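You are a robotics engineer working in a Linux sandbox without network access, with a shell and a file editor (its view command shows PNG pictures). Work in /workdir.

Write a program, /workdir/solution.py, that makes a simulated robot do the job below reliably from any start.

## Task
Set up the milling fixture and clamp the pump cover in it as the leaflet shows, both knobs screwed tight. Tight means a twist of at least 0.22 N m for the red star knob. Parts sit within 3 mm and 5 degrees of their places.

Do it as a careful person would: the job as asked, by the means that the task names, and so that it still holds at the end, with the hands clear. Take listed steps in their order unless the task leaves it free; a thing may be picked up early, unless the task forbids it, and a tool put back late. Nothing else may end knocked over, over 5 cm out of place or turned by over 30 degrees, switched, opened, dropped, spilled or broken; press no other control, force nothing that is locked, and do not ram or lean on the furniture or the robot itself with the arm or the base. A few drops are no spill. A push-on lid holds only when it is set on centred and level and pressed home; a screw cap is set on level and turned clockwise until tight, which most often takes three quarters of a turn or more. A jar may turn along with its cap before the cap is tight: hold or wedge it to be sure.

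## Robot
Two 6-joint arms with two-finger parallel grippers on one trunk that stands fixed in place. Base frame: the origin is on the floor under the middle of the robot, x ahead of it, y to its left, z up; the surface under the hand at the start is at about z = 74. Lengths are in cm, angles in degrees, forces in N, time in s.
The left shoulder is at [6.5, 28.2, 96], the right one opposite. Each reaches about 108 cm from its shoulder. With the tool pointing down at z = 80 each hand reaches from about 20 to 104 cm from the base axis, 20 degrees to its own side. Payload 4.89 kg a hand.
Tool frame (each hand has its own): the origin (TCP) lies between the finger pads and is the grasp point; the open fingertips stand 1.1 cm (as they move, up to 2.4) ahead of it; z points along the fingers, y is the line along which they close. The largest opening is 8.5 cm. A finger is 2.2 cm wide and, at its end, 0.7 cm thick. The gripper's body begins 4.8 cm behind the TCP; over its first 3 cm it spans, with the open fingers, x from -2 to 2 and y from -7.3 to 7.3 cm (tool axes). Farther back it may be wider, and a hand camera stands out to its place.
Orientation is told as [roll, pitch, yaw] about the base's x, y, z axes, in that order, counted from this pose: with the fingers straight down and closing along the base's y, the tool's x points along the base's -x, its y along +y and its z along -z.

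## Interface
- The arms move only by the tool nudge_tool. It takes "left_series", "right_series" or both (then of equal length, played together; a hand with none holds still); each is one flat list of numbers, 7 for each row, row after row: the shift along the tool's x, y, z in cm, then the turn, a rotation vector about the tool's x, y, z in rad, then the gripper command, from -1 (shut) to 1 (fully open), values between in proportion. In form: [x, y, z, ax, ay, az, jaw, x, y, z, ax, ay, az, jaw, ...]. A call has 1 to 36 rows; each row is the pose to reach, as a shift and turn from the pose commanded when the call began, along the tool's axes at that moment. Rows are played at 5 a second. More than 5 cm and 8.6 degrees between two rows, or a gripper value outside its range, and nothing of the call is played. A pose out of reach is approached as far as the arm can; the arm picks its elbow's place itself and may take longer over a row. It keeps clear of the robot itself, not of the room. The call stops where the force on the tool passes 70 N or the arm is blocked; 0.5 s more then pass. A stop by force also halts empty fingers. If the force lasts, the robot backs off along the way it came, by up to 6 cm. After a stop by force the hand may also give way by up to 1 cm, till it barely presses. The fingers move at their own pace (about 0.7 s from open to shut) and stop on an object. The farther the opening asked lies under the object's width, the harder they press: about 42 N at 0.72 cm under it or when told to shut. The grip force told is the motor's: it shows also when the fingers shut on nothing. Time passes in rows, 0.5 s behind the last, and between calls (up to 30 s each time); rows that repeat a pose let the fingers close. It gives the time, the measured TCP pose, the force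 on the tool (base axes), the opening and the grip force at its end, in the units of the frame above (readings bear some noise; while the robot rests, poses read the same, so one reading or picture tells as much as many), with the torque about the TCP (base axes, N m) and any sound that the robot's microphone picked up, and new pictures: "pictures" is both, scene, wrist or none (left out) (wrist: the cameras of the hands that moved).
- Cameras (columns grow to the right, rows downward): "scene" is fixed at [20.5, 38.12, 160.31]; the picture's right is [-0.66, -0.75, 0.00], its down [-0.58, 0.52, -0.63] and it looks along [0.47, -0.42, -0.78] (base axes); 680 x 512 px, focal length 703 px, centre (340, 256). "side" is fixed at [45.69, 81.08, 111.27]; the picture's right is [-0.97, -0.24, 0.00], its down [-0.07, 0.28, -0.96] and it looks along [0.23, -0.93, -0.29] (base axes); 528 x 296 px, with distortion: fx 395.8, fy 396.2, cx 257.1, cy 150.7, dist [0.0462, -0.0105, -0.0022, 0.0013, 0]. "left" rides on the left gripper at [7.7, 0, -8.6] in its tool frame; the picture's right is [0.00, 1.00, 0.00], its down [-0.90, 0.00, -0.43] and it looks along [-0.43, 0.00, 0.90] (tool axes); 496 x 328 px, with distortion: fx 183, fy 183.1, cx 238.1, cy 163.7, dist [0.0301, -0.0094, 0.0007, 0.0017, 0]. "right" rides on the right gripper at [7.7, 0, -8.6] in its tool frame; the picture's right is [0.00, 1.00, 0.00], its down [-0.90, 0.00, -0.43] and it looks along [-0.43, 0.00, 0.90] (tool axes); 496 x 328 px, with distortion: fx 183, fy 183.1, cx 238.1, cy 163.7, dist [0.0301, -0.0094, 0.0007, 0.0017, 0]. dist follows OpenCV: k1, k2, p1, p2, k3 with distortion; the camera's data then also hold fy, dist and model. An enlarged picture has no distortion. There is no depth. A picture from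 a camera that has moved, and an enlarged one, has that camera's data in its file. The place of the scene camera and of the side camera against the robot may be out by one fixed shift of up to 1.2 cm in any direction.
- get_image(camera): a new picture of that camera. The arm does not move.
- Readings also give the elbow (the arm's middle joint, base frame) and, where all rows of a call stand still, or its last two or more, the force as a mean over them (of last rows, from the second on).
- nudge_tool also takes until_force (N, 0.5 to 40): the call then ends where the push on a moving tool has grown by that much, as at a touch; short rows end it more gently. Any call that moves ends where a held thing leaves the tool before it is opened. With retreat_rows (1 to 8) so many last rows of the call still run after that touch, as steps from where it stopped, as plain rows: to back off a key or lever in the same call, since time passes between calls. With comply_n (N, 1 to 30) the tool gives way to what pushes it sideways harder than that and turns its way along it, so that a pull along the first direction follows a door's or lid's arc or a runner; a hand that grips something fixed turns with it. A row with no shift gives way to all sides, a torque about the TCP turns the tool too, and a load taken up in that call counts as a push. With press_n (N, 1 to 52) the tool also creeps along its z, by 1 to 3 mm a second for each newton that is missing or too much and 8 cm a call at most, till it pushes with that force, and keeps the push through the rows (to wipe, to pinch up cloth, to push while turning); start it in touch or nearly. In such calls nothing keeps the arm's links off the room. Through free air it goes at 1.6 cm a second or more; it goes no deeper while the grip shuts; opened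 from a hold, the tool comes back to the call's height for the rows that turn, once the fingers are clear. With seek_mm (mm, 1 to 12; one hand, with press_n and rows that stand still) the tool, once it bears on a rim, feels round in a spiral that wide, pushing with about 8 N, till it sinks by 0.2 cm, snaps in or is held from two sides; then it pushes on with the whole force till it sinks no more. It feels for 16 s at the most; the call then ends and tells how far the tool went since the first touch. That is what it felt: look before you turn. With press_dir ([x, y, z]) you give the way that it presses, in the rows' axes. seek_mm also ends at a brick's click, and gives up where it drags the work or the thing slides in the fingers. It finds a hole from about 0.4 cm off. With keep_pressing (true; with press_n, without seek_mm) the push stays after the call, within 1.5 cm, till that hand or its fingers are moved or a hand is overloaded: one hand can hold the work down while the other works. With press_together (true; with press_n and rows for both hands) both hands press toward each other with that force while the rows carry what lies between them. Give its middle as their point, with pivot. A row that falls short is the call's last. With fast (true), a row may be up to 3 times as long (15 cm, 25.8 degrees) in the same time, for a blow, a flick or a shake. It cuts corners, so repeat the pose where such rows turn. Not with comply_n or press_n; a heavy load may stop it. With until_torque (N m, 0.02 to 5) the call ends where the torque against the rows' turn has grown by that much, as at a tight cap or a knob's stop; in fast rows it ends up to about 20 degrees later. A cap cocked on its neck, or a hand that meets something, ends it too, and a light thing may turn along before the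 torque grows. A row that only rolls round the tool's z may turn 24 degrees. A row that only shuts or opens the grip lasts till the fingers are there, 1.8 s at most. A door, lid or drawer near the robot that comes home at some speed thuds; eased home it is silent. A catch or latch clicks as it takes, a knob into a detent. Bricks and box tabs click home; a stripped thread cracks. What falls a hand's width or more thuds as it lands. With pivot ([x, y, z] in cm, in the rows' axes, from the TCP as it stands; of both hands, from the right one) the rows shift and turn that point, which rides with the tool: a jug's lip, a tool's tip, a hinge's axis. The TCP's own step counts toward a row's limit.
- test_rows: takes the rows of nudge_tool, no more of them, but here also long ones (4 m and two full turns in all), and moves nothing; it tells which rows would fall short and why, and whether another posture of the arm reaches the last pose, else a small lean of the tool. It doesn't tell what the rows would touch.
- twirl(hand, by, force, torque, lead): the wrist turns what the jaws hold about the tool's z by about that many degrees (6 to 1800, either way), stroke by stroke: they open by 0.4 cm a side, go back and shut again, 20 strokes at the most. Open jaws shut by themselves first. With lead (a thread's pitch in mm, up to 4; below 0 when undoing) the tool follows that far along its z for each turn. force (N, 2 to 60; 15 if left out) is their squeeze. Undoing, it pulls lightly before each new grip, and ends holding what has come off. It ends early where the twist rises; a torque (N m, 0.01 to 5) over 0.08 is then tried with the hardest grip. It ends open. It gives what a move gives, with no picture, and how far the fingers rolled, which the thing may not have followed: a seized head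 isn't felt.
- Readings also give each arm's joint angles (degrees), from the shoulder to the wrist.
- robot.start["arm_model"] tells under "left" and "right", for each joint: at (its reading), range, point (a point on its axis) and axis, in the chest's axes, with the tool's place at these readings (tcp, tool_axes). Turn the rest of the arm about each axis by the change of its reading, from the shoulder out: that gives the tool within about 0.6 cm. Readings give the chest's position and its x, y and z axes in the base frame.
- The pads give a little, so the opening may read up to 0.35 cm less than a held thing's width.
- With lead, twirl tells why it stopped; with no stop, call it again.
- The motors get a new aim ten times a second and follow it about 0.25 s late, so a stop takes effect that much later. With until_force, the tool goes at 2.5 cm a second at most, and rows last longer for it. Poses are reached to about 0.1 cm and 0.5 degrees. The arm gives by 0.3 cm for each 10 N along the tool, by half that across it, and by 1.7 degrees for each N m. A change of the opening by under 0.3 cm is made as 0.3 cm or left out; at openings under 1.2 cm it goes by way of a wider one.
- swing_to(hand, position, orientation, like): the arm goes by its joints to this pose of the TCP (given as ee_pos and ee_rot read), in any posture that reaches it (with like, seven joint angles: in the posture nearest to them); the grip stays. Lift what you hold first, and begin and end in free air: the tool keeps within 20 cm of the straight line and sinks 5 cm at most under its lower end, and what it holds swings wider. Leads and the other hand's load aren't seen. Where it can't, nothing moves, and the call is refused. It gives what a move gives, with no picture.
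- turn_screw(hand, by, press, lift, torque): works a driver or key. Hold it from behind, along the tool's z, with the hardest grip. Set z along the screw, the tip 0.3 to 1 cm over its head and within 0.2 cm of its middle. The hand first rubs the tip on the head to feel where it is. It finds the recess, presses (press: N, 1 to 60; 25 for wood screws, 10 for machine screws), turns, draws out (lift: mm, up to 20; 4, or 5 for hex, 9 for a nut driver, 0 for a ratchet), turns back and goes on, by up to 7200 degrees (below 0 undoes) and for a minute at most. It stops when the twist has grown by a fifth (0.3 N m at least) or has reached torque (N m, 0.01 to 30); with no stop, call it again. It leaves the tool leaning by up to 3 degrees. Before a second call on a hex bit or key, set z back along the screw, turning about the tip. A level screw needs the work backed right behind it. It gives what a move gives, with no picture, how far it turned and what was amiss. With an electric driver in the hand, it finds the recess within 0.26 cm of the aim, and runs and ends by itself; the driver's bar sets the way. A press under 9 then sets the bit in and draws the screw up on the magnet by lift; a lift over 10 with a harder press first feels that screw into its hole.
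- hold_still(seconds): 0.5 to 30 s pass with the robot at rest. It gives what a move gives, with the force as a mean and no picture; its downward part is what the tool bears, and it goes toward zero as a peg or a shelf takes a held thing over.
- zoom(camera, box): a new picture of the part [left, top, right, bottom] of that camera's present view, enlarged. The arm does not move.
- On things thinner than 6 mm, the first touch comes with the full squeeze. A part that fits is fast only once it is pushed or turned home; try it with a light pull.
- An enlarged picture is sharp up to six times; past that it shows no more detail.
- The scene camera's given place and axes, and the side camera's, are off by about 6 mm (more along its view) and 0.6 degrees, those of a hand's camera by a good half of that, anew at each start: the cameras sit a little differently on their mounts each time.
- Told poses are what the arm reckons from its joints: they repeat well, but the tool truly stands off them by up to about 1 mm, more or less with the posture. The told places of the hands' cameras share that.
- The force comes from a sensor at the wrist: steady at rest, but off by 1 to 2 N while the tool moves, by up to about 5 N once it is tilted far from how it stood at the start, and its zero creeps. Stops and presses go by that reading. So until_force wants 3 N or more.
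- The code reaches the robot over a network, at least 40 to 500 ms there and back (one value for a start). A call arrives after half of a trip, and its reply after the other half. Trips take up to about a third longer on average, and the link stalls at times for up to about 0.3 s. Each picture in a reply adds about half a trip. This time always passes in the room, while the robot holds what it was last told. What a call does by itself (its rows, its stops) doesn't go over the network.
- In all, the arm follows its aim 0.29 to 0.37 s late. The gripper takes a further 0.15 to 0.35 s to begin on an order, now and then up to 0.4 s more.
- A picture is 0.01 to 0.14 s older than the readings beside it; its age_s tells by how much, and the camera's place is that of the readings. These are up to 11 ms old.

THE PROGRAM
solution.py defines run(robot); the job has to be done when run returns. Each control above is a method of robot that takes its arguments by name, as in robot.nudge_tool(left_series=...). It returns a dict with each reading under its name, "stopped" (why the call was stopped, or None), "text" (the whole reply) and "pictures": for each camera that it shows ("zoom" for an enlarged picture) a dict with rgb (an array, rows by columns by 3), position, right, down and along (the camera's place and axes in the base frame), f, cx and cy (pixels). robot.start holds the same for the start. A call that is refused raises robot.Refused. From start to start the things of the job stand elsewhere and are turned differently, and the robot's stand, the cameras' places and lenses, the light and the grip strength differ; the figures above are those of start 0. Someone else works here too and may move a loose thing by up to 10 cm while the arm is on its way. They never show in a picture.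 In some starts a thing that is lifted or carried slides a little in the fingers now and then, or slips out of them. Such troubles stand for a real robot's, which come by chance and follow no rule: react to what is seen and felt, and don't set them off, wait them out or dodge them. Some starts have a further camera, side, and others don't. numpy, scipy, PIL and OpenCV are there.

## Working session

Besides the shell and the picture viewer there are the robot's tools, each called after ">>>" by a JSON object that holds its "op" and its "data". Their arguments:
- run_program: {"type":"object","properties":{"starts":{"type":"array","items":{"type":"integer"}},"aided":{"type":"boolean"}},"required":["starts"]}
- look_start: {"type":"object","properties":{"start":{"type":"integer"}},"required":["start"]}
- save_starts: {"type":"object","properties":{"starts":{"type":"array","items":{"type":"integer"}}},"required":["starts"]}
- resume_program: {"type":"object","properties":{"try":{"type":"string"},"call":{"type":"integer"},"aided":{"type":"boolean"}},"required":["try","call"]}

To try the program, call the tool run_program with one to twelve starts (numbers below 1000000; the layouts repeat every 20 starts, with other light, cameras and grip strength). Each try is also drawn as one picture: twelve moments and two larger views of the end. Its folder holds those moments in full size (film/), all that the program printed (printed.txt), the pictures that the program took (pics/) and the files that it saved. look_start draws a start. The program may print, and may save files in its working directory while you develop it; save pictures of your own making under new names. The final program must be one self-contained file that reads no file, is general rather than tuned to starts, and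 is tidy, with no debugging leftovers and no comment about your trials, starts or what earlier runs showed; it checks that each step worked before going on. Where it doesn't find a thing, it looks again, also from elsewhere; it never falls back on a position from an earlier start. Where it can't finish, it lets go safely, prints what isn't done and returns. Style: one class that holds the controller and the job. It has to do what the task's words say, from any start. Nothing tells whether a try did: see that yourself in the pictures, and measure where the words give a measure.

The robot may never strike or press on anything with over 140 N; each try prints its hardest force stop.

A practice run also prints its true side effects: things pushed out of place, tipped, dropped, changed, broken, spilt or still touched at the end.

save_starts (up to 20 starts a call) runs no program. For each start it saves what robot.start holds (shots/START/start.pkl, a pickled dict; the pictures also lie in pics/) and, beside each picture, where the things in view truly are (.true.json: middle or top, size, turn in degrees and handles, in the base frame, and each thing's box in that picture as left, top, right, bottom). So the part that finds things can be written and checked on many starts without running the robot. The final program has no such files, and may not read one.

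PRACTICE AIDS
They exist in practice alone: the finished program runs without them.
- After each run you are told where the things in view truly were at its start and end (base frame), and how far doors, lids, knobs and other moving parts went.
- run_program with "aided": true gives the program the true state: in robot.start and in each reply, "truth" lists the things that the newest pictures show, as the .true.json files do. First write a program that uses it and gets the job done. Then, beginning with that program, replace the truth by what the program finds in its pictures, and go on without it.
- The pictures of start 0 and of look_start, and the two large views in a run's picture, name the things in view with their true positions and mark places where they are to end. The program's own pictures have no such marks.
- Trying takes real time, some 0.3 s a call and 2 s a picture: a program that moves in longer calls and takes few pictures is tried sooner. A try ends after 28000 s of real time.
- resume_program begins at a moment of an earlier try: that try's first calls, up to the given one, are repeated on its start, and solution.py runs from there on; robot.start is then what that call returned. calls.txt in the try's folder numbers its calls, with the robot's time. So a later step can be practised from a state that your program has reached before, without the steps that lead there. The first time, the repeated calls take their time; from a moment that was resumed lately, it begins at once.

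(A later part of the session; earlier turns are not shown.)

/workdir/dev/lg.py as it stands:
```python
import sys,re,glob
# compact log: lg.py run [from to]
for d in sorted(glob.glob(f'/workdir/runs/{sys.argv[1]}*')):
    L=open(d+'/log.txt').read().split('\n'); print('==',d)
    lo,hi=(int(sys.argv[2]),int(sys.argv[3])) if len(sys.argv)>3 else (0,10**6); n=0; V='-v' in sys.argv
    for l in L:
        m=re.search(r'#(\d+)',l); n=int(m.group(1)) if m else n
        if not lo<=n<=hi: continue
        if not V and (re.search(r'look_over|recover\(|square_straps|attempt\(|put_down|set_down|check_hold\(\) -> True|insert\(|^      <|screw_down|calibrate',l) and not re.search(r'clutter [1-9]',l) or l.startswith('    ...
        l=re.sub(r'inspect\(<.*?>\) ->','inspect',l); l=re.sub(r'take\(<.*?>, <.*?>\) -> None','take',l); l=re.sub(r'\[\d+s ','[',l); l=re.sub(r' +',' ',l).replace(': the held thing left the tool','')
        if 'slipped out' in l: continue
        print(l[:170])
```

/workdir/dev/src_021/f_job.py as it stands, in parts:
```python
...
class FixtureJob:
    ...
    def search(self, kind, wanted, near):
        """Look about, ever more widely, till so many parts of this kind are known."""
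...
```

```bash
cd /workdir && python3 dev/lg.py 023_start86 | cut -c1-200 | head -170
```

```text
== /workdir/runs/023_start86
None
 [#59 l] survey() -> None 
[#59 l] SNAP 59 rest pad (left)
 [#61 l] look_over([85.98 22.15 75.66]) -> ns clutter 9
 [#62 l] inspect <rest pad [85.96 22.22 75.64] tilt 0 yaw -1 q 0.84> 
 [#67 l] take <grip fit at [85.96 22.22 78.1 ] lean 0 yaw -6 pitch 0 w 2.4 cost 0.2>
 #68 {} rows 21 pos [76.97, 10.99, 88.8] F [0.3, 0.4, 0.5] Tz 0.0 w 0.0 STRESS row 8 
[#70 l] SNAP 71 rest pad (left)
 [#74 l] look_over([89.62 13.85 75.27]) -> ns clutter 95
 [#79 l] inspect <rest pad [89.77 13.92 75.18] tilt 62 yaw -168 q 0.75> 
 [#84 l] take <grip turn at [88.98 13.75 77.08] lean 7 yaw 12 pitch 55 w 2.4 cost 2.6>
[#94 l] SNAP 95 rest pad (left)
 [#96 l] look_over([49.34 4.68 75.67]) -> ns clutter 97
 [#97 l] inspect <rest pad [49.3 4.69 75.64] tilt 0 yaw -2 q 0.86> 
 [#102 l] take <grip fit at [49.3 4.69 78.1 ] lean 0 yaw 3 pitch 0 w 2.4 cost 0.3>
 [#109 l] on_seat(rest pad (left)) -> <rest pad [72.44 5.48 77.47] tilt 0 yaw -91 q 0.82> 
[#109 l] SNAP 110 rest pad (right)
 [#112 l] inspect <rest pad [56.99 33.05 75.64] tilt 0 yaw -2 q 0.86> 
 [#117 l] take <grip fit at [56.99 33.05 78.1 ] lean 0 yaw 12 pitch 0 w 2.4 cost 0.2>
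 #118 {} rows 30 pos [62.1, 20.24, 84.07] F [-0.1, 0.5, -0.4] Tz -0.01 w 0.0 STRESS row 6 ['heard: thud']
[#120 l] SNAP 122 rest pad (right)
 [#129 l] inspect <rest pad [64.8 26.8 75.58] tilt 180 yaw 179 q 0.83> 
 [#134 l] take <grip move at [64.41 26.8 77.46] lean 0 yaw -0 pitch 0 w 2.4 cost 5.7>
[#144 l] SNAP 146 rest pad (right)
 [#151 l] inspect <rest pad [56.91 32.99 75.58] tilt 180 yaw -175 q 0.86> 
 [#156 l] take <grip turn at [56.2 33.11 76.92] lean 35 yaw -8 pitch 55 w 2.4 cost 5.3>
[#166 l] SNAP 168 rest pad (right)
 [#173 l] inspect <rest pad [56.97 32.8 75.31] tilt 91 yaw -88 q 0.80> 
 [#178 l] take <grip turn at [55.2 32.69 76.79] lean 36 yaw 3 pitch 55 w 2.4 cost 2.9>
[#188 l] SNAP 190 rest pad (right)
 [#195 l] inspect <rest pad [56.95 33. 75.55] tilt 0 yaw -1 q 0.91> 
 [#200 l] take <grip fit at [56.95 33. 78.01] lean 0 yaw 6 pitch 0 w 2.4 cost 0.2>
 #201 {} rows 30 pos [69.52, 2.0, 83.48] F [-0.6, -0.1, 0.2] Tz 0.01 w 0.0 STRESS row 16 
[#203 l] SNAP 206 rest pad (right)
 [#212 l] inspect <rest pad [66.98 8.24 78.95] tilt 0 yaw 1 q 0.78> 
 [#217 l] take <grip fit at [66.98 8.24 81.41] lean 0 yaw -23 pitch 0 w 2.4 cost 0.2>
 #218 {} rows 17 pos [70.08, 0.69, 83.45] F [-0.4, 0.1, 0.0] Tz 0.01 w 0.0 STRESS row 3 
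[#220 l] SNAP 224 rest pad (right)
 [#229 l] inspect <rest pad [67.83 6.2 78.96] tilt 0 yaw -3 q 0.83> 
 [#234 l] take <grip fit at [67.83 6.2 81.42] lean 0 yaw -4 pitch 0 w 2.4 cost 0.2>
 #235 {} rows 19 pos [72.51, -5.33, 87.33] F [0.1, 0.2, 0.1] Tz 0.0 w 0.0 STRESS row 10 
 [#239 l] on_seat(rest pad (right), 0) -> None 
[#239 l] SNAP 244 rest pad (right)
 [#249 r] inspect <rest pad [70.02 -0.35 78.78] tilt 90 yaw 124 q 0.80> 
 [#254 r] take <grip move at [70.02 -0.35 80.61] lean 0 yaw 36 pitch 0 w 3.0 cost 5.4>
[#264 r] SNAP 269 rest pad (right)
 [#271 r] inspect <rest pad [ 65.22 -24.02 75.37] tilt 90 yaw 98 q 0.84> 
 [#276 r] take <grip turn at [ 65.13 -22.91 77. ] lean 35 yaw -85 pitch 55 w 2.4 cost 3.2>
[#286 r] SNAP 291 rest pad (right)
 [#289 r] inspect <rest pad [ 66.04 -23.81 75.6 ] tilt 0 yaw 64 q 0.92> 
 [#294 r] take <grip fit at [ 66.04 -23.81 78.06] lean 0 yaw 8 pitch 0 w 2.4 cost 0.2>
 #295 {} rows 20 pos [72.6, -5.28, 88.88] F [0.6, -0.2, 0.0] Tz -0.01 w 0.0 STRESS row 11 
 [#299 r] on_seat(rest pad (right), 0) -> None 
[#299 r] SNAP 305 rest pad (right)
 [#322 l] survey() -> None 
 [#324 l] look_over([56.82 5.58 75.36]) -> ns clutter 1
 [#329 l] inspect <rest pad [56.8 5.55 75.3 ] tilt 90 yaw -11 q 0.76> 
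 [#334 l] take <grip move at [56.63 4.38 77.13] lean 0 yaw -99 pitch 0 w 3.0 cost 6.2>
[#344 l] SNAP 350 rest pad (right)
 [#351 l] inspect <rest pad [57.06 32.96 75.29] tilt 90 yaw 164 q 0.82> 
 [#356 l] take <grip turn at [56.97 34.07 76.93] lean 35 yaw -85 pitch 55 w 2.4 cost 3.2>
[#366 l] SNAP 372 rest pad (right)
 [#369 l] inspect <rest pad [57.03 33.02 75.59] tilt 0 yaw -174 q 0.87> 
 [#374 l] take <grip fit at [57.03 33.02 78.05] lean 0 yaw 10 pitch 0 w 2.4 cost 0.2>
 #375 {} rows 30 pos [68.02, 5.67, 83.48] F [0.3, 0.5, -0.1] Tz 0.0 w 0.0 STRESS row 14 
[#377 l] SNAP 384 rest pad (right)
 [#386 l] inspect <rest pad [63.32 10.16 75.56] tilt 180 yaw -180 q 0.80> 
 [#391 l] take <grip turn at [62.63 10.02 76.91] lean 35 yaw 11 pitch 55 w 2.4 cost 6.5>
[#401 l] SNAP 408 rest pad (right)
 [#408 l] inspect <rest pad [57.04 33.16 75.28] tilt 90 yaw 87 q 0.82> 
 [#413 l] take <grip turn at [55.93 33.2 76.92] lean 35 yaw -2 pitch 55 w 2.4 cost 2.9>
[#423 l] SNAP 430 rest pad (right)
 [#426 l] inspect <rest pad [56.99 33.04 75.54] tilt 1 yaw 24 q 0.87> 
 [#431 l] take <grip fit at [57.01 33.04 78. ] lean 1 yaw 5 pitch 0 w 2.4 cost 0.2>
 #432 {} rows 30 pos [61.4, 22.09, 83.47] F [0.3, 0.3, 0.0] Tz 0.0 w 0.0 STRESS row 5 
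[#434 l] SNAP 442 rest pad (right)
 [#439 l] inspect <rest pad [59.21 27.26 75.64] tilt 0 yaw -1 q 0.86> 
 [#444 l] take <grip fit at [59.21 27.26 78.1 ] lean 0 yaw 16 pitch 0 w 2.4 cost 0.4>
[#447 l] SNAP 455 rest pad (right)
 [#456 l] inspect <rest pad [59.01 34.26 75.56] tilt 180 yaw 179 q 0.85> 
Trying again: the rest pad is not as it was seen before.
[#461 l] SNAP 469 rest pad (right)
 [#465 l] look_over([51.81 40.78 75.65]) -> ns clutter 59
 [#470 l] inspect <rest pad [51.79 40.82 75.57] tilt 180 yaw 179 q 0.86> 
 [#475 l] take <grip turn at [51.13 40.59 76.92] lean 35 yaw 20 pitch 55 w 2.4 cost 5.2>
[#485 l] SNAP 493 rest pad (right)
Stopped: time up
END t 1344.0 calls 485 cpu 450
```

```bash
cd /workdir && python3 dev/lg.py 023_start78 222 250 -v | cut -c1-220 | head -60; cat dev/views.py; cat /tmp/p.py
```

```text
== /workdir/runs/023_start78
 [#223 l] look_over([49.11 15.83 83.39]) -> ns clutter 0
 [#225 l] look_over([46.27 17.77 75.28]) -> ns clutter 0
 [#230 l] inspect <rest pad [46.27 17.78 75.22] tilt 90 yaw 73 q 0.85> 
[#230 l] attempt(rest pad (right), <rest pad [46.27 17.78 75.22] tilt 90 yaw 73 q 0.85>) ...
Trying again: the rest pad is not as it was seen before.
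[#233 l] recover(rest pad (right)) ...
[#235 l] square_straps() ...
[#235 l] SNAP 238 rest pad (right)
 [#237 l] look_over([46.27 17.77 75.2 ]) -> ns clutter 0
 [#242 l] inspect <rest pad [46.27 17.79 75.2 ] tilt 90 yaw 70 q 0.80> 
[#242 l] attempt(rest pad (right), <rest pad [46.27 17.79 75.2 ] tilt 90 yaw 70 q 0.80>) ...
Trying again: the rest pad is not as it was seen before.
[#245 l] recover(rest pad (right)) ...
[#247 l] square_straps() ...
[#247 l] SNAP 250 rest pad (right)
 [#249 l] look_over([46.28 17.78 75.19]) -> ns clutter 0
# offline: job restored from a run's snapshot, and views of its taped pictures
exec(open('/workdir/dev/replay.py').read())
import time
load_code()
_tapes={}
def tape_of(run):
    if run not in _tapes: _tapes[run]=pickle.load(open(f'/workdir/runs/{run}/tape.pkl','rb'))
    return _tapes[run]
def job_at(run,snap):
    tape=tape_of(run); P=_Proxy(None,tape,0); J=FixtureJob(P); P.job=J
    S=pickle.load(open(f'/workdir/runs/{run}/snaps.pkl','rb')); k=max(k for k in S if k<=snap); _restore(J,S[k]); return J
def zooms(run,a,b): return [n for n,t in enumerate(tape_of(run)) if t[0]=='zoom' and a<=n<=b]
def view_at(J,run,n,loose=True):
    tape=tape_of(run); J.hand=tape[n][1]['camera']
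    J.state=next(t[2] for t in tape[n::-1] if not isinstance(t[2],str) and 'left_ee_pos' in t[2])
    pic=_unstrip(tape[n][2])['pictures']['zoom']
    J.look=lambda *a: J.view_of(pic)
    v=J.look_for_loose(None,None) if loose else J.look(); v.rgb=pic['rgb']; del J.look
    return v
exec(open('/workdir/dev/replay.py').read())
import cv2,numpy as np
def grab(run,n,k=2):
    tape=pickle.load(open(f'/workdir/runs/{run}/tape.pkl','rb'))
    z=[(i,t) for i,t in enumerate(tape) if t[0]=='zoom' and i<=n][-k:]
    return [(f'{run[4:]} #{i}',cv2.imdecode(t[2]['pictures']['zoom']['rgb'],-1)) for i,t in z]
if __name__=='__main__':
    a=[]
    for s in sys.argv[2:]:
        r,n,*k=s.split(':'); a+=grab(f'{sys.argv[1]}_start{r}',int(n),*map(int,k))
    sheet([i for _,i in a],'/tmp/s.png',3,[n for n,_ in a],0.75)
```

```bash
cd /workdir && python3 /tmp/p.py 023 78:233:6
```

```text
(no output)
```

View /tmp/s.png

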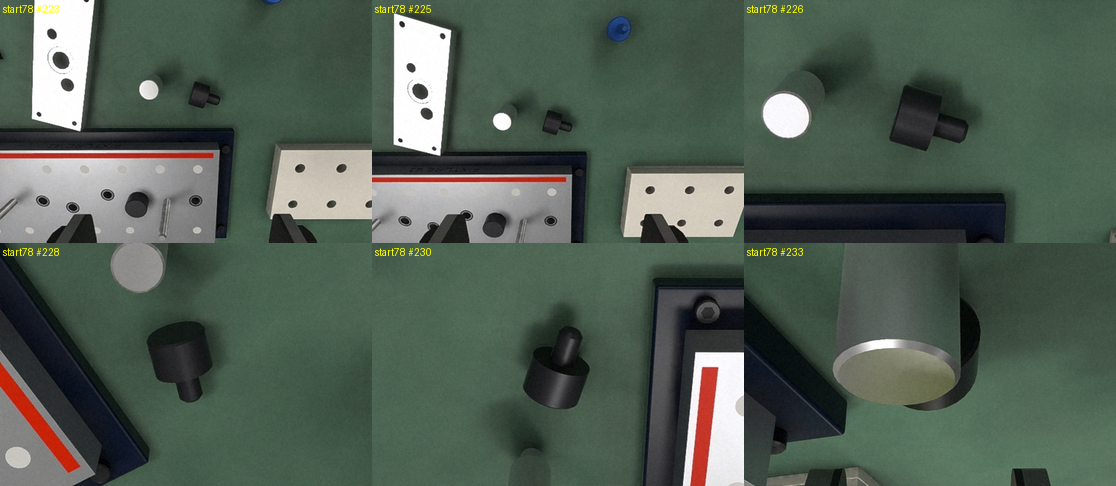

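```bash
cd /workdir && python3 dev/lg.py 023_start83 | grep -v "SNAP\|on_seat" | cut -c1-170 | head -150
```

```text
== /workdir/runs/023_start83
None
 [#59 l] survey() -> None 
 [#61 l] look_over([41.85 8.38 75.59]) -> ns clutter 1
 [#62 l] inspect <rest pad [41.78 8.42 75.57] tilt 0 yaw 0 q 0.91> 
 [#67 l] take <grip fit at [41.78 8.42 78.03] lean 0 yaw -25 pitch 0 w 2.4 cost 0.2>
 #68 {} rows 18 pos [52.16, 6.5, 87.39] F [-0.5, -0.3, -0.3] Tz -0.01 w 0.0 STRESS row 6 
 [#93 r] survey() -> None 
 [#96 l] look_over([39.95 2.51 75.28]) -> ns clutter 17
 [#101 l] inspect <rest pad [39.88 2.58 75.22] tilt 90 yaw -45 q 0.80> 
 [#106 l] take <grip move at [40.15 2.29 77.1 ] lean 0 yaw -46 pitch 0 w 2.4 cost 5.8>
 [#113 l] look_over([40.97 5.95 82.84]) -> ns clutter 7
 [#121 r] inspect <rest pad [48.85 -2.41 75.62] tilt 180 yaw -179 q 0.81> 
 [#126 r] take <grip move at [48.04 -2.41 77.35] lean 20 yaw 0 pitch -20 w 2.4 cost 6.2>
 [#139 l] look_over([71.21 17.98 75.58]) -> ns clutter 48
 [#140 l] inspect <rest pad [71.24 18. 75.57] tilt 0 yaw 0 q 0.91> 
 [#145 l] take <grip fit at [71.24 18. 78.03] lean 0 yaw -10 pitch 0 w 2.4 cost 0.2>
 #146 {} rows 20 pos [57.4, 5.56, 88.74] F [0.9, 0.6, 0.0] Tz 0.02 w 0.0 STRESS row 12 
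 [#159 l] inspect <rest pad [62.77 8.79 78.65] tilt 92 yaw 138 q 0.81> 
 [#164 l] take <grip turn at [64.07 9.01 80.2 ] lean 42 yaw 10 pitch -50 w 2.4 cost 3.1>
 [#176 l] look_over([68.98 24. 75.47]) -> ns clutter 13
 [#177 l] inspect <rest pad [69.24 24.44 75.48] tilt 1 yaw -122 q 0.91> 
 [#182 l] take <grip fit at [69.24 24.47 77.94] lean 1 yaw -3 pitch 0 w 2.4 cost 0.2>
 #183 {} rows 21 pos [57.46, 5.47, 83.61] F [-0.2, 0.6, 0.1] Tz 0.04 w 0.0 STRESS row 15 
 [#196 l] inspect <rest pad [58.9 3.37 78.67] tilt 90 yaw -141 q 0.77> 
 [#201 l] take <grip turn at [58.06 2.63 80.3 ] lean 35 yaw 42 pitch 55 w 2.4 cost 3.1>
 [#231 r] survey() -> None 
 [#234 l] look_over([75.94 16.32 75.28]) -> ns clutter 125
 [#239 l] inspect <rest pad [75.99 16.32 75.27] tilt 90 yaw -172 q 0.79> 
 [#244 l] take <grip move at [75.21 16.22 77.15] lean 0 yaw 7 pitch 0 w 2.4 cost 5.9>
 [#257 l] look_over([68.97 20.98 75.24]) -> ns clutter 18
 [#262 l] inspect <rest pad [69.13 20.82 75.28] tilt 90 yaw 51 q 0.84> 
 [#267 l] take <grip turn at [69.8 21.71 76.92] lean 35 yaw -127 pitch 55 w 2.4 cost 3.3>
 [#280 l] look_over([68.99 24.02 75.53]) -> ns clutter 13
 [#281 l] inspect <rest pad [69.05 24.09 75.53] tilt 0 yaw -66 q 0.91> 
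 [#286 l] take <grip fit at [69.05 24.09 77.99] lean 0 yaw -8 pitch 0 w 2.4 cost 0.2>
 #287 {} rows 21 pos [60.27, 10.16, 88.78] F [0.2, 0.8, -0.2] Tz 0.04 w 0.0 STRESS row 9 
 [#298 l] inspect <rest pad [58.4 18.86 75.34] tilt 90 yaw 23 q 0.83> 
 [#303 l] take <grip move at [58.72 18.14 77.66] lean 0 yaw -66 pitch 0 w 3.0 cost 6.5>
 [#321 r] inspect <rest pad [ 42.06 -12.02 75.6 ] tilt 180 yaw -154 q 0.87> 
 [#326 r] take <grip turn at [ 41.41 -12.32 76.69] lean 40 yaw 25 pitch 50 w 2.4 cost 5.1>
 [#338 r] look_over([ 42.05 -12.01 75.84]) -> ns clutter 1
 [#343 r] inspect <rest pad [ 42.49 -11.77 75.34] tilt 90 yaw 52 q 0.81> 
 [#348 r] take <grip turn at [ 43.46 -12.56 76.94] lean 40 yaw -39 pitch -50 w 2.4 cost 3.2>
 [#361 r] look_over([ 41.95 -12.02 75.57]) -> ns clutter 1
 [#362 r] inspect <rest pad [ 41.71 -11.74 75.57] tilt 0 yaw 130 q 0.93> 
 [#367 r] take <grip fit at [ 41.7 -11.76 78.03] lean 0 yaw 20 pitch 0 w 2.4 cost 0.2>
 #368 {} rows 22 pos [54.53, 2.22, 85.3] F [0.0, -0.5, -1.4] Tz 0.02 w 0.0 STRESS row 10 
 [#394 r] survey() -> None 
[#394 r] comb(rest pad, fixture, <[57.56 0.06 77.49] tilt 0.0 yaw -90.0>, (0, -3, 0)) ...
 [#404 l] inspect None 
 [#412 r] inspect None 
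 [#419 r] inspect None 
[#419 r] comb(rest pad, fixture, <[57.56 0.06 77.49] tilt 0.0 yaw -90.0>, (-9, 3, 0)) ...
 [#424 l] look_over([67.99 11.04 75.27]) -> ns clutter 1
 [#429 l] inspect None 
 [#436 l] inspect None 
 [#443 l] inspect None 
[#443 l] comb(rest pad, fixture, <[57.46 0.11 77.43] tilt 0.0 yaw -89.9>, (9, 3, 0)) ...
 [#454 l] inspect None 
[#454 l] comb(rest pad, pump cover, <[ 46.99 -24.3 74.1 ] tilt 0.1 yaw 151.1>, (0, 0, 0)) ...
 [#464 r] inspect None 
[#464 r] comb(rest pad, pin stand, <[56.45 28.13 73.98] tilt 0.2 yaw 90.1>, (0, 0, 0)) ...
 [#488 r] survey(70, 24) -> None 
 [#509 l] survey(-70, 24) -> None 
 [#516 l] inspect <rest pad [53.79 44.98 75.28] tilt 90 yaw 118 q 0.87> 
 [#521 l] take <grip turn at [53.41 46.03 76.92] lean 35 yaw -70 pitch 55 w 2.4 cost 3.2>
Stopped: time up
END t 1679.3 calls 531 cpu 584
```

```bash
cd /workdir && python3 dev/lg.py 023_start76 | grep -v "SNAP\|on_seat" | cut -c1-170 | head -110
```

```text
== /workdir/runs/023_start76
None
 [#59 l] survey() -> None 
 [#61 l] look_over([36.34 10.21 75.64]) -> ns clutter 4
 [#62 l] inspect <rest pad [36.29 10.26 75.62] tilt 0 yaw 1 q 0.86> 
 [#67 l] take <grip fit at [36.29 10.26 78.08] lean 0 yaw -35 pitch 0 w 2.4 cost 0.2>
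 #68 {} rows 21 pos [37.39, 9.34, 83.49] F [-0.5, 0.6, -0.4] Tz -0.02 w 0.0 STRESS row 7 
 [#74 l] look_over([33.11 5.06 75.64]) -> ns clutter 41
 [#79 l] inspect <rest pad [33.11 5.05 75.57] tilt 180 yaw -178 q 0.87> 
Trying again: the rest pad is not as it was seen before.
 [#86 l] look_over([73.68 14.76 75.64]) -> ns clutter 18
 [#87 l] inspect <rest pad [73.72 14.79 75.62] tilt 0 yaw 2 q 0.85> 
 [#92 l] take <grip fit at [73.72 14.79 78.08] lean 0 yaw -9 pitch 0 w 2.4 cost 0.2>
 #93 {} rows 23 pos [59.51, 1.82, 86.43] F [0.2, 0.3, -0.4] Tz 0.01 w 0.0 STRESS row 9 
 [#100 r] look_over([63.15 -2.56 75.34]) -> ns clutter 16
 [#105 r] inspect <rest pad [63.11 -2.51 75.37] tilt 90 yaw 147 q 0.76> 
 [#110 r] take <grip move at [63.33 -2.18 77.25] lean 0 yaw 57 pitch 0 w 2.4 cost 5.8>
 [#127 r] inspect <rest pad [ 59.89 -32.85 75.36] tilt 90 yaw -1 q 0.78> 
 [#132 r] take <grip turn at [ 61.14 -32.95 76.96] lean 40 yaw -5 pitch -50 w 2.4 cost 3.0>
 [#145 r] inspect <rest pad [ 59.99 -33. 75.54] tilt 0 yaw 55 q 0.92> 
 [#150 r] take <grip fit at [ 59.97 -33.01 78. ] lean 0 yaw 2 pitch 0 w 2.4 cost 0.2>
 #151 {} rows 24 pos [57.17, -22.57, 85.31] F [0.3, -0.1, -0.8] Tz 0.0 w 0.0 STRESS row 5 
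 [#162 r] inspect <rest pad [ 64.55 -30.09 75.69] tilt 180 yaw -178 q 0.83> 
 [#167 r] take <grip turn at [ 65.26 -30.16 76.78] lean 40 yaw -6 pitch -50 w 2.4 cost 5.2>
 [#184 r] inspect <rest pad [ 59.91 -32.51 75.38] tilt 90 yaw 56 q 0.81> 
 [#189 r] take <grip turn at [ 60.58 -31.45 76.97] lean 40 yaw 58 pitch -50 w 2.4 cost 3.2>
 [#202 r] inspect <rest pad [ 60. -32.95 75.56] tilt 0 yaw 55 q 0.92> 
 [#207 r] take <grip fit at [ 60. -32.97 78.02] lean 0 yaw -7 pitch 0 w 2.4 cost 0.2>
 #208 {} rows 24 pos [52.41, -4.59, 85.54] F [0.3, -0.3, 0.3] Tz 0.02 w 0.0 STRESS row 17 
 [#221 r] inspect <rest pad [52.94 -7.02 79.09] tilt 0 yaw -1 q 0.79> 
 [#226 r] take <grip fit at [52.94 -7.02 81.55] lean 0 yaw 58 pitch 0 w 2.4 cost 0.3>
 [#236 l] look_over([33.12 5.12 75.57]) -> ns clutter 41
 [#239 r] look_over([30.03 -0.32 75.64]) -> ns clutter 84
 [#244 r] inspect <rest pad [29.93 -0.3 75.67] tilt 180 yaw 179 q 0.87> 
 [#249 r] take <grip turn at [30.78 -0.48 76.69] lean 45 yaw -12 pitch -45 w 2.4 cost 5.4>
 [#262 r] look_over([ 36.06 -14.99 75.77]) -> ns clutter 6
 [#267 r] inspect <rest pad [ 35.98 -14.89 75.39] tilt 90 yaw -8 q 0.82> 
 [#272 r] take <grip turn at [ 36.15 -13.64 76.98] lean 40 yaw 82 pitch -50 w 2.4 cost 3.2>
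 [#285 r] look_over([ 36.02 -14.95 75.53]) -> ns clutter 6
 [#286 r] inspect <rest pad [ 35.94 -15.01 75.53] tilt 0 yaw -48 q 0.93> 
 [#291 r] take <grip fit at [ 35.94 -15. 77.99] lean 0 yaw 24 pitch 0 w 2.4 cost 0.2>
 #292 {} rows 18 pos [50.55, -15.28, 87.41] F [-0.3, -0.4, 0.0] Tz 0.01 w 0.0 STRESS row 8 
 [#319 l] survey() -> None 
[#319 l] comb(rest pad, fixture, <[ 52.52 -10.02 77.38] tilt 0.0 yaw -89.9>, (0, -3, 0)) ...
 [#329 r] inspect None 
[#329 r] comb(rest pad, fixture, <[52.42 -9.96 77.54] tilt 0.0 yaw -89.9>, (-9, 3, 0)) ...
 [#334 l] look_over([63.46 8.98 75.02]) -> ns clutter 8
 [#339 l] inspect None 
 [#347 r] inspect None 
 [#350 l] look_over([61.89 7.93 78.74]) -> ns clutter 4
 [#355 l] inspect None 
[#355 l] comb(rest pad, fixture, <[ 52.52 -10.02 77.38] tilt 0.0 yaw -89.9>, (9, 3, 0)) ...
 [#360 r] look_over([61.96 -0.33 78.84]) -> ns clutter 10
 [#365 r] inspect None 
 [#372 r] inspect None 
[#372 r] comb(rest pad, pump cover, <[ 36.88 -23.22 74.17] tilt 0.0 yaw 15.4>, (0, 0, 0)) ...
 [#374 r] look_over([ 36.88 -23.22 74.17]) -> ns clutter 1
 [#376 r] look_over([ 36.79 -23.23 76.29]) -> ns clutter 1
 [#381 r] inspect None 
 [#383 r] look_over([ 36.88 -23.24 76. ]) -> ns clutter 1
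 [#388 r] inspect None 
 [#390 r] look_over([ 36.88 -23.24 76. ]) -> ns clutter 1
 [#395 r] inspect None 
[#395 r] comb(rest pad, pin stand, <[51.47 17.94 74.01] tilt 0.1 yaw 90.1>, (0, 0, 0)) ...
[#398 l] comb(rest pad, pump cover, <[63.5 57.59 78.64] tilt 52.3 yaw -180.0>, (0, 0, 0)) ...
 [#400 l] look_over([63.5 57.59 78.64]) -> ns clutter 112
 [#421 r] survey(70, 24) -> None 
 [#442 l] survey(-70, 24) -> None 
Stopped: no rest pad is in sight.
Not done: rest pad (right), large pin (left), small pin (right), pump cover (middle), heel post (left), heel post (right), strap (left), strap (right), washer (left), was
END t 1337.5 calls 446 cpu 457
```

```bash
cd /workdir && python3 dev/lg.py 023_start83 100 140 -v | cut -c1-220 | head -50;  python3 dev/lg.py 023_start83 200 232 -v | cut -c1-220 | head -50; cat dev/lg.py
```

```text
== /workdir/runs/023_start83
 [#101 l] inspect <rest pad [39.88 2.58 75.22] tilt 90 yaw -45 q 0.80> 
[#101 l] attempt(rest pad (left), <rest pad [39.88 2.58 75.22] tilt 90 yaw -45 q 0.80>) ...
 #105 {'until_force': 7} rows 10 pos [40.15, 2.32, 77.14] F [0.2, 0.6, 0.1] Tz 0.02 w 3.44 
 [#106 l] take <grip move at [40.15 2.29 77.1 ] lean 0 yaw -46 pitch 0 w 2.4 cost 5.8>
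[#106 l] set_down() ...
 [#108 l] put_down_pose() -> <[42.34 11.87 77.21] tilt 180.0 yaw 156.7> 
 #109 {} rows 13 pos [40.97, 5.95, 82.84] F [-0.4, -0.5, -0.4] Tz 0.01 w 0.0 stopped in row 6 (left hand); the commanded pose is now the 
[#109 l] recover(rest pad (left)) ...
[#111 l] square_straps() ...
[#111 l] SNAP 112 rest pad (left)
 [#113 l] look_over([40.97 5.95 82.84]) -> ns clutter 7
 [#116 r] look_over([48.71 -2.36 75.59]) -> ns clutter 0
 [#121 r] inspect <rest pad [48.85 -2.41 75.62] tilt 180 yaw -179 q 0.81> 
[#121 r] attempt(rest pad (left), <rest pad [48.85 -2.41 75.62] tilt 180 yaw -179 q 0.81>) ...
 #125 {'until_force': 7} rows 11 pos [48.05, -2.45, 77.39] F [-1.6, -0.6, -1.3] Tz 0.03 w 3.44 
 [#126 r] take <grip move at [48.04 -2.41 77.35] lean 20 yaw 0 pitch -20 w 2.4 cost 6.2>
[#126 r] set_down() ...
 [#128 r] put_down_pose() -> <[ 41.29 -12.28 77.38] tilt 160.0 yaw -156.7> 
 [#130 r] check_hold() -> True <[-0.65 0.04 0.62] tilt 20.0 yaw -1.1>
 #132 {'until_force': 3.5} rows 10 pos [41.31, -12.35, 77.4] F [-0.3, -0.6, -1.8] Tz 0.01 w 2.39 
[#134 r] recover(rest pad (left)) ...
[#136 r] square_straps() ...
[#136 r] SNAP 137 rest pad (left)
 [#139 l] look_over([71.21 17.98 75.58]) -> ns clutter 48
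 [#140 l] inspect <rest pad [71.24 18. 75.57] tilt 0 yaw 0 q 0.91> 
[#140 l] attempt(rest pad (left), <rest pad [71.24 18. 75.57] tilt 0 yaw 0 q 0.91>) ...
== /workdir/runs/023_start83
 #200 {'until_force': 7} rows 10 pos [58.06, 2.58, 80.29] F [0.2, 0.5, 1.4] Tz -0.05 w 3.4 
 [#201 l] take <grip turn at [58.06 2.63 80.3 ] lean 35 yaw 42 pitch 55 w 2.4 cost 3.1>
[#201 l] set_down() ...
 [#203 l] put_down_pose() -> <[43.23 19.11 76.7 ] tilt 125.0 yaw -135.8> 
 #204 {} rows 20 pos [57.07, 3.66, 87.61] F [0.2, 0.3, 1.4] Tz -0.05 w 0.0 stopped in row 4 (left hand); the commanded pose is now the 
[#204 l] recover(rest pad (left)) ...
[#206 l] square_straps() ...
 [#208 l] on_seat(rest pad (left), 0) -> None 
[#208 l] SNAP 211 rest pad (left)
 [#210 l] look_over([57.07 3.66 87.61]) -> ns clutter 0
 [#231 r] survey() -> None 
 <star knob [ 57.41 -41.59 75.26] tilt 0 yaw 23 q 0.80>
 <washer [71.2 -5.79 74.48] tilt 0 yaw 1 q 0.83>
 <washer [ 76.66 -38.16 74.48] tilt 0 yaw -1 q 0.85>
 <strap [ 51.33 -41.46 74.67] tilt 0 yaw 93 q 0.84>
 <strap [ 61.17 -32.17 74.62] tilt 0 yaw -114 q 0.81>
 <pump cover [ 47.01 -24.31 74.94] tilt 0 yaw 151 q 0.75>
 <star knob [ 36.34 -25.7 75.27] tilt 0 yaw 38 q 0.79>
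 <pin stand [56.45 28.11 75.05] tilt 0 yaw 90 q 0.93>
 <large pin [69.64 43.26 76.38] tilt 0 yaw -0 q 0.77>
 <small pin [34.48 5.84 75.08] tilt 90 yaw 143 q 0.78>
 <rest pad [ 42.08 -12.07 75.54] tilt 180 yaw -155 q 0.80>
 <rest pad [75.94 16.32 75.28] tilt 90 yaw 13 q 0.85>
 <heel post [69.08 11.06 74.98] tilt 90 yaw 37 q 0.79>
 <heel post [44.67 -4.69 74.99] tilt 90 yaw 100 q 0.66>
import sys,re,glob
# compact log: lg.py run [from to]
for d in sorted(glob.glob(f'/workdir/runs/{sys.argv[1]}*')):
    L=open(d+'/log.txt').read().split('\n'); print('==',d)
    lo,hi=(int(sys.argv[2]),int(sys.argv[3])) if len(sys.argv)>3 else (0,10**6); n=0; V='-v' in sys.argv
    for l in L:
        m=re.search(r'#(\d+)',l); n=int(m.group(1)) if m else n
        if not lo<=n<=hi: continue
        if not V and (re.search(r'look_over|recover\(|square_straps|attempt\(|put_down|set_down|check_hold\(\) -> True|insert\(|^      <|screw_down|calibrate',l) and not re.search(r'clutter [1-9]',l) or l.startswith('      #') and 'STRESS' not in l and 'press_n' not in l and 'limit' not in l): continue
        l=re.sub(r'inspect\(<.*?>\) ->','inspect',l); l=re.sub(r'take\(<.*?>, <.*?>\) -> None','take',l); l=re.sub(r'\[\d+s ','[',l); l=re.sub(r' +',' ',l).replace(': the held thing left the tool','')
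        if 'slipped out' in l: continue
        print(l[:170])
```

```bash
cd /workdir && python3 dev/lg.py 023_start79 | grep -v "SNAP\|on_seat" | cut -c1-170 | head -110; 
```

```text
== /workdir/runs/023_start79
None
 [#59 l] survey() -> None 
 [#61 l] look_over([71.3 1.92 75.54]) -> ns clutter 33
 [#62 l] inspect <rest pad [71.35 1.88 75.54] tilt 0 yaw -0 q 0.90> 
 [#67 l] take <grip fit at [71.35 1.88 78. ] lean 0 yaw -29 pitch 0 w 2.4 cost 0.2>
 #68 {} rows 17 pos [57.58, 5.32, 83.58] F [-0.1, 0.0, 0.3] Tz 0.0 w 0.0 STRESS row 12 
 [#74 l] look_over([69.46 21.63 75.55]) -> ns clutter 5
 [#75 l] inspect <rest pad [69.49 21.67 75.54] tilt 0 yaw -0 q 0.90> 
 [#80 l] take <grip fit at [69.48 21.67 78. ] lean 0 yaw -13 pitch 0 w 2.4 cost 0.2>
 [#89 l] look_over([70.59 11.66 76.34]) -> ns clutter 40
 [#90 l] inspect <large pin [70.6 11.66 76.35] tilt 0 yaw -0 q 0.86> 
 [#95 l] take <grip fit at [70.6 11.66 78.01] lean 0 yaw -19 pitch 0 w 2.0 cost 0.2>
 #96 {} rows 16 pos [56.63, 2.03, 83.57] F [0.1, 0.0, 0.4] Tz 0.0 w 0.0 STRESS row 12 
 [#103 l] inspect <small pin [44.56 11.61 76.35] tilt 0 yaw -0 q 0.88> 
 [#108 l] take <grip fit at [44.56 11.61 78. ] lean 0 yaw -29 pitch 0 w 2.0 cost 0.2>
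 #109 {} rows 18 pos [53.31, 2.82, 85.96] F [-0.1, 0.2, 0.1] Tz -0.01 w 0.0 STRESS row 6 
 [#134 r] survey() -> None 
 [#142 l] inspect <small pin [44.45 10.89 75.06] tilt 90 yaw 167 q 0.83> 
 [#147 l] take <grip move at [44.45 10.89 76.67] lean 0 yaw -105 pitch 0 w 4.6 cost 5.6>
 [#164 l] inspect <small pin [41.88 26.96 75.01] tilt 90 yaw -88 q 0.83> 
 [#169 l] take <grip turn at [41.87 26.69 76.63] lean 40 yaw -93 pitch -50 w 2.0 cost 3.7>
 [#179 l] look_over([39.5 19.48 75.05]) -> ns clutter 35
 [#184 l] inspect <small pin [39.5 19.45 75.05] tilt 90 yaw 67 q 0.83> 
 [#189 l] take <grip move at [39.11 19.59 76.66] lean 0 yaw -20 pitch 0 w 4.6 cost 5.5>
 [#206 l] inspect <small pin [41.92 26.95 75.03] tilt 90 yaw 84 q 0.82> 
 [#211 l] take <grip turn at [41.93 27.08 76.69] lean 35 yaw -93 pitch 55 w 2.0 cost 3.2>
 [#224 l] look_over([42.02 27.01 76.34]) -> ns clutter 1
 [#225 l] inspect <small pin [42.11 27.08 76.35] tilt 0 yaw -0 q 0.89> 
 [#230 l] take <grip fit at [42.11 27.08 78.01] lean 0 yaw 1 pitch 0 w 2.0 cost 0.2>
 #231 {} rows 24 pos [47.83, 16.72, 83.83] F [-0.4, 0.2, 0.4] Tz -0.01 w 0.0 STRESS row 5 
 [#238 l] inspect <small pin [44.84 22.42 76.36] tilt 0 yaw 0 q 0.85> 
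 [#243 l] take <grip fit at [44.84 22.42 78.01] lean 0 yaw -95 pitch 0 w 2.0 cost 1.0>
 #244 {} rows 22 pos [50.29, 12.63, 83.92] F [-0.4, 0.4, 0.6] Tz -0.02 w 0.0 STRESS row 5 
 [#250 l] look_over([45.01 16.29 75.05]) -> ns clutter 8
 [#255 l] inspect <small pin [45.03 16.33 75.04] tilt 90 yaw 124 q 0.83> 
 [#260 l] take <grip move at [45.69 15.3 77.25] lean 0 yaw -57 pitch 0 w 2.0 cost 6.2>
 [#280 l] inspect <small pin [41.99 27.09 75. ] tilt 90 yaw -27 q 0.79> 
 [#285 l] take <grip turn at [41.92 27.21 76.66] lean 35 yaw -63 pitch 55 w 2.0 cost 3.1>
 [#298 l] inspect <small pin [42.01 27. 76.35] tilt 0 yaw -0 q 0.87> 
 [#303 l] take <grip fit at [42.01 27. 78.01] lean 0 yaw -4 pitch 0 w 2.0 cost 0.2>
 #304 {} rows 24 pos [49.73, 13.23, 83.96] F [-0.3, 0.1, -0.4] Tz -0.01 w 0.0 STRESS row 7 
 [#308 l] look_over([49.73 13.23 83.96]) -> ns clutter 1
 [#310 l] look_over([43.07 18.51 75.05]) -> ns clutter 6
 [#315 l] inspect <small pin [43.06 18.56 75.05] tilt 90 yaw -165 q 0.80> 
 [#320 l] take <grip move at [42.68 18.42 77.26] lean 0 yaw 19 pitch 0 w 2.0 cost 6.4>
 [#340 l] inspect <small pin [43.08 27.57 75.06] tilt 90 yaw 106 q 0.81> 
 [#345 l] take <grip move at [42.78 28.33 76.96] lean 0 yaw -68 pitch 0 w 2.0 cost 6.1>
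 [#364 l] inspect <small pin [42.05 33.01 75. ] tilt 90 yaw -40 q 0.86> 
 [#369 l] take <grip turn at [42. 32.9 76.66] lean 35 yaw 67 pitch 55 w 2.0 cost 3.1>
 [#382 l] inspect <small pin [44.95 39.04 76.35] tilt 0 yaw -164 q 0.87> 
 [#387 l] take <grip fit at [44.96 39.04 78.01] lean 0 yaw 22 pitch 0 w 2.0 cost 0.2>
 #388 {} rows 30 pos [51.67, 18.51, 83.35] F [0.0, -0.1, 0.2] Tz -0.03 w 0.0 STRESS row 10 
 [#413 r] survey() -> None 
 [#416 l] look_over([39.62 32.97 75.05]) -> ns clutter 22
 [#421 l] inspect <small pin [39.65 33.09 75.04] tilt 90 yaw 59 q 0.79> 
 [#426 l] take <grip turn at [39.79 33.33 76.66] lean 40 yaw 59 pitch -50 w 2.0 cost 3.2>
 [#436 l] look_over([40.97 42.42 75.05]) -> ns clutter 7
 [#441 l] inspect <small pin [40.98 42.46 75.05] tilt 90 yaw 129 q 0.83> 
 [#446 l] take <grip turn at [40.9 42.57 76.71] lean 35 yaw -52 pitch 55 w 2.0 cost 3.2>
 [#459 l] inspect <small pin [48.04 42.02 76.35] tilt 0 yaw -0 q 0.86> 
 [#464 l] take <grip fit at [48.04 42.02 78.01] lean 0 yaw 19 pitch 0 w 2.0 cost 0.2>
 #465 {} rows 31 pos [58.4, -2.12, 85.95] F [0.4, -0.1, 0.6] Tz -0.02 w 0.0 STRESS row 23 
Stopped: time up
END t 1329.7 calls 469 cpu 440
```

```bash
cd /workdir && python3 dev/lg.py 023_start79 166 184 -v | cut -c1-200; python3 dev/lg.py 023_start79 318 346 -v | cut -c1-200;  python3 dev/lg.py 023_start79 424 441 -v | cut -c1-200; cat runs/023_start79/printed.txt | head; ls runs/023_start79
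```

```text
== /workdir/runs/023_start79
 #168 {'until_force': 7} rows 10 pos [41.87, 26.67, 76.62] F [0.3, -2.3, -0.8] Tz 0.0 w 3.01 
 [#169 l] take <grip turn at [41.87 26.69 76.63] lean 40 yaw -93 pitch -50 w 2.0 cost 3.7>
[#169 l] set_down() ...
 [#172 l] put_down_pose() -> <[42.91 28.36 76.61] tilt 130.0 yaw 57.3> 
 #173 {} rows 22 pos [42.61, 27.9, 82.63] F [-0.7, -0.2, 1.5] Tz 0.04 w 0.0 stopped in row 15 (left hand); the commanded pose is now the 
[#173 l] recover(small pin (right)) ...
[#175 l] SNAP 178 small pin (right)
 [#177 l] look_over([42.61 27.9 82.63]) -> ns clutter 0
 [#179 l] look_over([39.5 19.48 75.05]) -> ns clutter 35
 [#184 l] inspect <small pin [39.5 19.45 75.05] tilt 90 yaw 67 q 0.83> 
[#184 l] attempt(small pin (right), <small pin [39.5 19.45 75.05] tilt 90 yaw 67 q 0.83>) ...
== /workdir/runs/023_start79
 #319 {'until_force': 7} rows 8 pos [42.61, 18.44, 77.28] F [0.6, -0.2, 0.4] Tz 0.0 w 2.96 
 [#320 l] take <grip move at [42.68 18.42 77.26] lean 0 yaw 19 pitch 0 w 2.0 cost 6.4>
[#320 l] set_down() ...
 [#325 l] put_down_pose() -> <[41.82 27.4 77.31] tilt 180.0 yaw 117.3> 
 [#327 l] check_hold() -> True <[-2.74 0.03 2.3 ] tilt 89.8 yaw 152.5>
 #329 {'until_force': 3.5} rows 13 pos [41.82, 27.36, 78.44] F [0.1, -0.1, -0.1] Tz -0.01 w 1.95 stopped in row 2 (left hand): the force on the tool changed by as much as
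[#331 l] recover(small pin (right)) ...
[#333 l] SNAP 339 small pin (right)
 [#335 l] look_over([42.04 26.99 76.13]) -> ns clutter 0
 [#340 l] inspect <small pin [43.08 27.57 75.06] tilt 90 yaw 106 q 0.81> 
[#340 l] attempt(small pin (right), <small pin [43.08 27.57 75.06] tilt 90 yaw 106 q 0.81>) ...
 #344 {'until_force': 7} rows 9 pos [42.82, 28.33, 76.96] F [0.2, 0.0, 0.6] Tz 0.0 w 3.01 
 [#345 l] take <grip move at [42.78 28.33 76.96] lean 0 yaw -68 pitch 0 w 2.0 cost 6.1>
[#345 l] set_down() ...
== /workdir/runs/023_start79
 #425 {'until_force': 7} rows 10 pos [39.77, 33.33, 76.69] F [0.3, -1.3, 3.5] Tz -0.08 w 3.04 
 [#426 l] take <grip turn at [39.79 33.33 76.66] lean 40 yaw 59 pitch -50 w 2.0 cost 3.2>
[#426 l] set_down() ...
 [#429 l] put_down_pose() -> <[45.42 40.64 76.61] tilt 130.0 yaw 75.5> 
 #430 {} rows 36 pos [43.97, 38.81, 82.62] F [-1.1, 0.2, 0.1] Tz 0.06 w 0.0 stopped in row 28 (left hand); the commanded pose is now the 
[#430 l] recover(small pin (right)) ...
[#432 l] SNAP 439 small pin (right)
 [#434 l] look_over([43.97 38.81 82.62]) -> ns clutter 0
 [#436 l] look_over([40.97 42.42 75.05]) -> ns clutter 7
 [#441 l] inspect <small pin [40.98 42.46 75.05] tilt 90 yaw 129 q 0.83> 
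[#441 l] attempt(small pin (right), <small pin [40.98 42.46 75.05] tilt 90 yaw 129 q 0.83>) ...
calls.txt
film
film.png
log.txt
pics
printed.txt
snaps.pkl
solution.py
tape.pkl
```

```bash
cd /workdir && cat > /tmp/slips.py <<'EOF'
import re,glob,collections
tot=collections.Counter(); 
for d in sorted(glob.glob('/workdir/runs/0[12]*_start*')):
    try: L=open(d+'/log.txt').read().split('\n')
    except: continue
    cur=None; ev=[]; n=collections.Counter()
    for l in L:
        m=re.search(r'take\(<(.*?) \[.*?tilt (\d+).*<grip (\w+) at (\[.*?\]) lean (\d+) yaw \S+ pitch (\S+) w (\S+)',l)
        if m: cur=m.groups(); n[cur[2]]+=1; tot[cur[2],cur[0],'n']+=1; stress=False; last=''
        if 'STRESS' in l: stress=True
        if l.startswith('      #'): last=l
        if 'slipped out' in l and cur and not stress:
            r=re.search(r'rows (\d+) pos (\[.*?\]).*?(in row (\d+))?',last); row=re.search(r'in row (\d+)',last)
            ev.append(f"{cur[2]}:{cur[0].split()[-1]}:t{cur[1]}:p{cur[5]}:w{cur[6]}:r{row and row.group(1)}/{r and r.group(1)}"); tot[cur[2],cur[0],'s']+=1
    if ev: print(d.split('/')[-1],dict(n),ev)
for p in ('fit','turn','move'):
    print(p,{k[1]:(tot[p,k[1],'s'],tot[p,k[1],'n']) for k in tot if k[0]==p and k[2]=='n'})
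EOF
python3 /tmp/slips.py
```

```text
013_start17 {'fit': 11, 'turn': 3, 'move': 1} ['fit:pad:t0:p0:w2.4:r13/18', 'fit:pin:t0:p0:w2.0:r5/16', 'fit:post:t0:p0:w1.8:r10/19', 'fit:strap:t0:p0:w2.4:r9/33']
013_start27 {'fit': 16, 'turn': 2} ['fit:pin:t0:p0:w2.0:r6/23', 'fit:pin:t0:p0:w2.0:r5/24', 'fit:pin:t0:p0:w2.0:r10/24']
013_start30 {'fit': 15, 'turn': 6} ['fit:pin:t0:p0:w2.0:r5/25', 'fit:pin:t0:p0:w2.0:r5/18']
013_start34 {'fit': 14, 'turn': 1} ['fit:washer:t0:p0:w2.3:r9/17', 'turn:washer:t90:p-45:w2.3:r5/29']
014_start17 {'fit': 22, 'move': 4, 'turn': 18} ['fit:pad:t0:p0:w2.4:r8/19']
014_start52 {'fit': 3, 'turn': 9} ['fit:pad:t0:p0:w2.4:r5/20', 'turn:pad:t180:p-50:w2.4:r5/19']
021_start61 {'fit': 7, 'turn': 2} ['fit:pad:t0:p0:w2.4:r4/26', 'fit:pin:t0:p0:w2.0:r4/18']
021_start62 {'fit': 6, 'turn': 4} ['fit:pad:t0:p0:w2.4:r6/18', 'turn:pad:t90:p55:w2.4:r5/19']
021_start65 {'fit': 6} ['fit:pad:t0:p0:w2.4:r8/17']
021_start67 {'fit': 6, 'turn': 4, 'move': 1} ['fit:pad:t0:p0:w2.4:r5/20', 'turn:pad:t90:p-50:w2.4:r5/36']
021_start69 {'fit': 6, 'turn': 4, 'move': 2} ['turn:pad:t90:p55:w2.4:r6/23', 'turn:pad:t90:p55:w2.4:r33/36']
022_start61 {'fit': 11, 'move': 3, 'turn': 2} ['fit:pad:t0:p0:w2.4:r5/19', 'turn:cover:t179:p-55:w5.0:r13/19']
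022_start62 {'fit': 10, 'turn': 1} ['fit:pin:t0:p0:w2.0:r5/23']
022_start63 {'fit': 9, 'turn': 2, 'move': 1} ['fit:pad:t0:p0:w2.4:r5/18']
022_start65 {'fit': 6} ['fit:pin:t0:p0:w2.0:r9/20']
022_start67 {'fit': 13, 'turn': 7, 'move': 2} ['fit:post:t0:p0:w1.8:r5/18', 'turn:post:t90:p-55:w1.8:r5/25', 'fit:post:t0:p0:w1.8:r19/36']
022_start69 {'fit': 12, 'turn': 5} ['turn:pad:t180:p-50:w2.4:r6/25', 'fit:post:t0:p0:w1.8:r5/36']
023_start79 {'fit': 9, 'move': 5, 'turn': 6} ['turn:pin:t90:p-50:w2.0:r15/22', 'turn:pin:t90:p-50:w2.0:r28/36']
023_start83 {'fit': 5, 'move': 4, 'turn': 6} ['move:pad:t90:p0:w2.4:r6/13', 'turn:pad:t90:p55:w2.4:r4/20']
023_start86 {'fit': 10, 'turn': 8, 'move': 3} ['fit:pad:t0:p0:w2.4:r5/27']
fit {'rest pad': (10, 170), 'large pin': (7, 75), 'small pin': (2, 68), 'pump cover': (0, 71), 'heel post': (4, 88), 'strap': (1, 36), 'washer': (1, 39), 'star knob': (0, 39)}
turn {'rest pad': (7, 121), 'small pin': (2, 25), 'strap': (0, 1), 'heel post': (1, 23), 'large pin': (0, 21), 'washer': (1, 2), 'star knob': (0, 5), 'pump cover': (1, 5)}
move {'small pin': (0, 11), 'rest pad': (1, 23), 'large pin': (0, 6), 'washer': (0, 3), 'star knob': (0, 2), 'heel post': (0, 11), 'pump cover': (0, 11)}
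```

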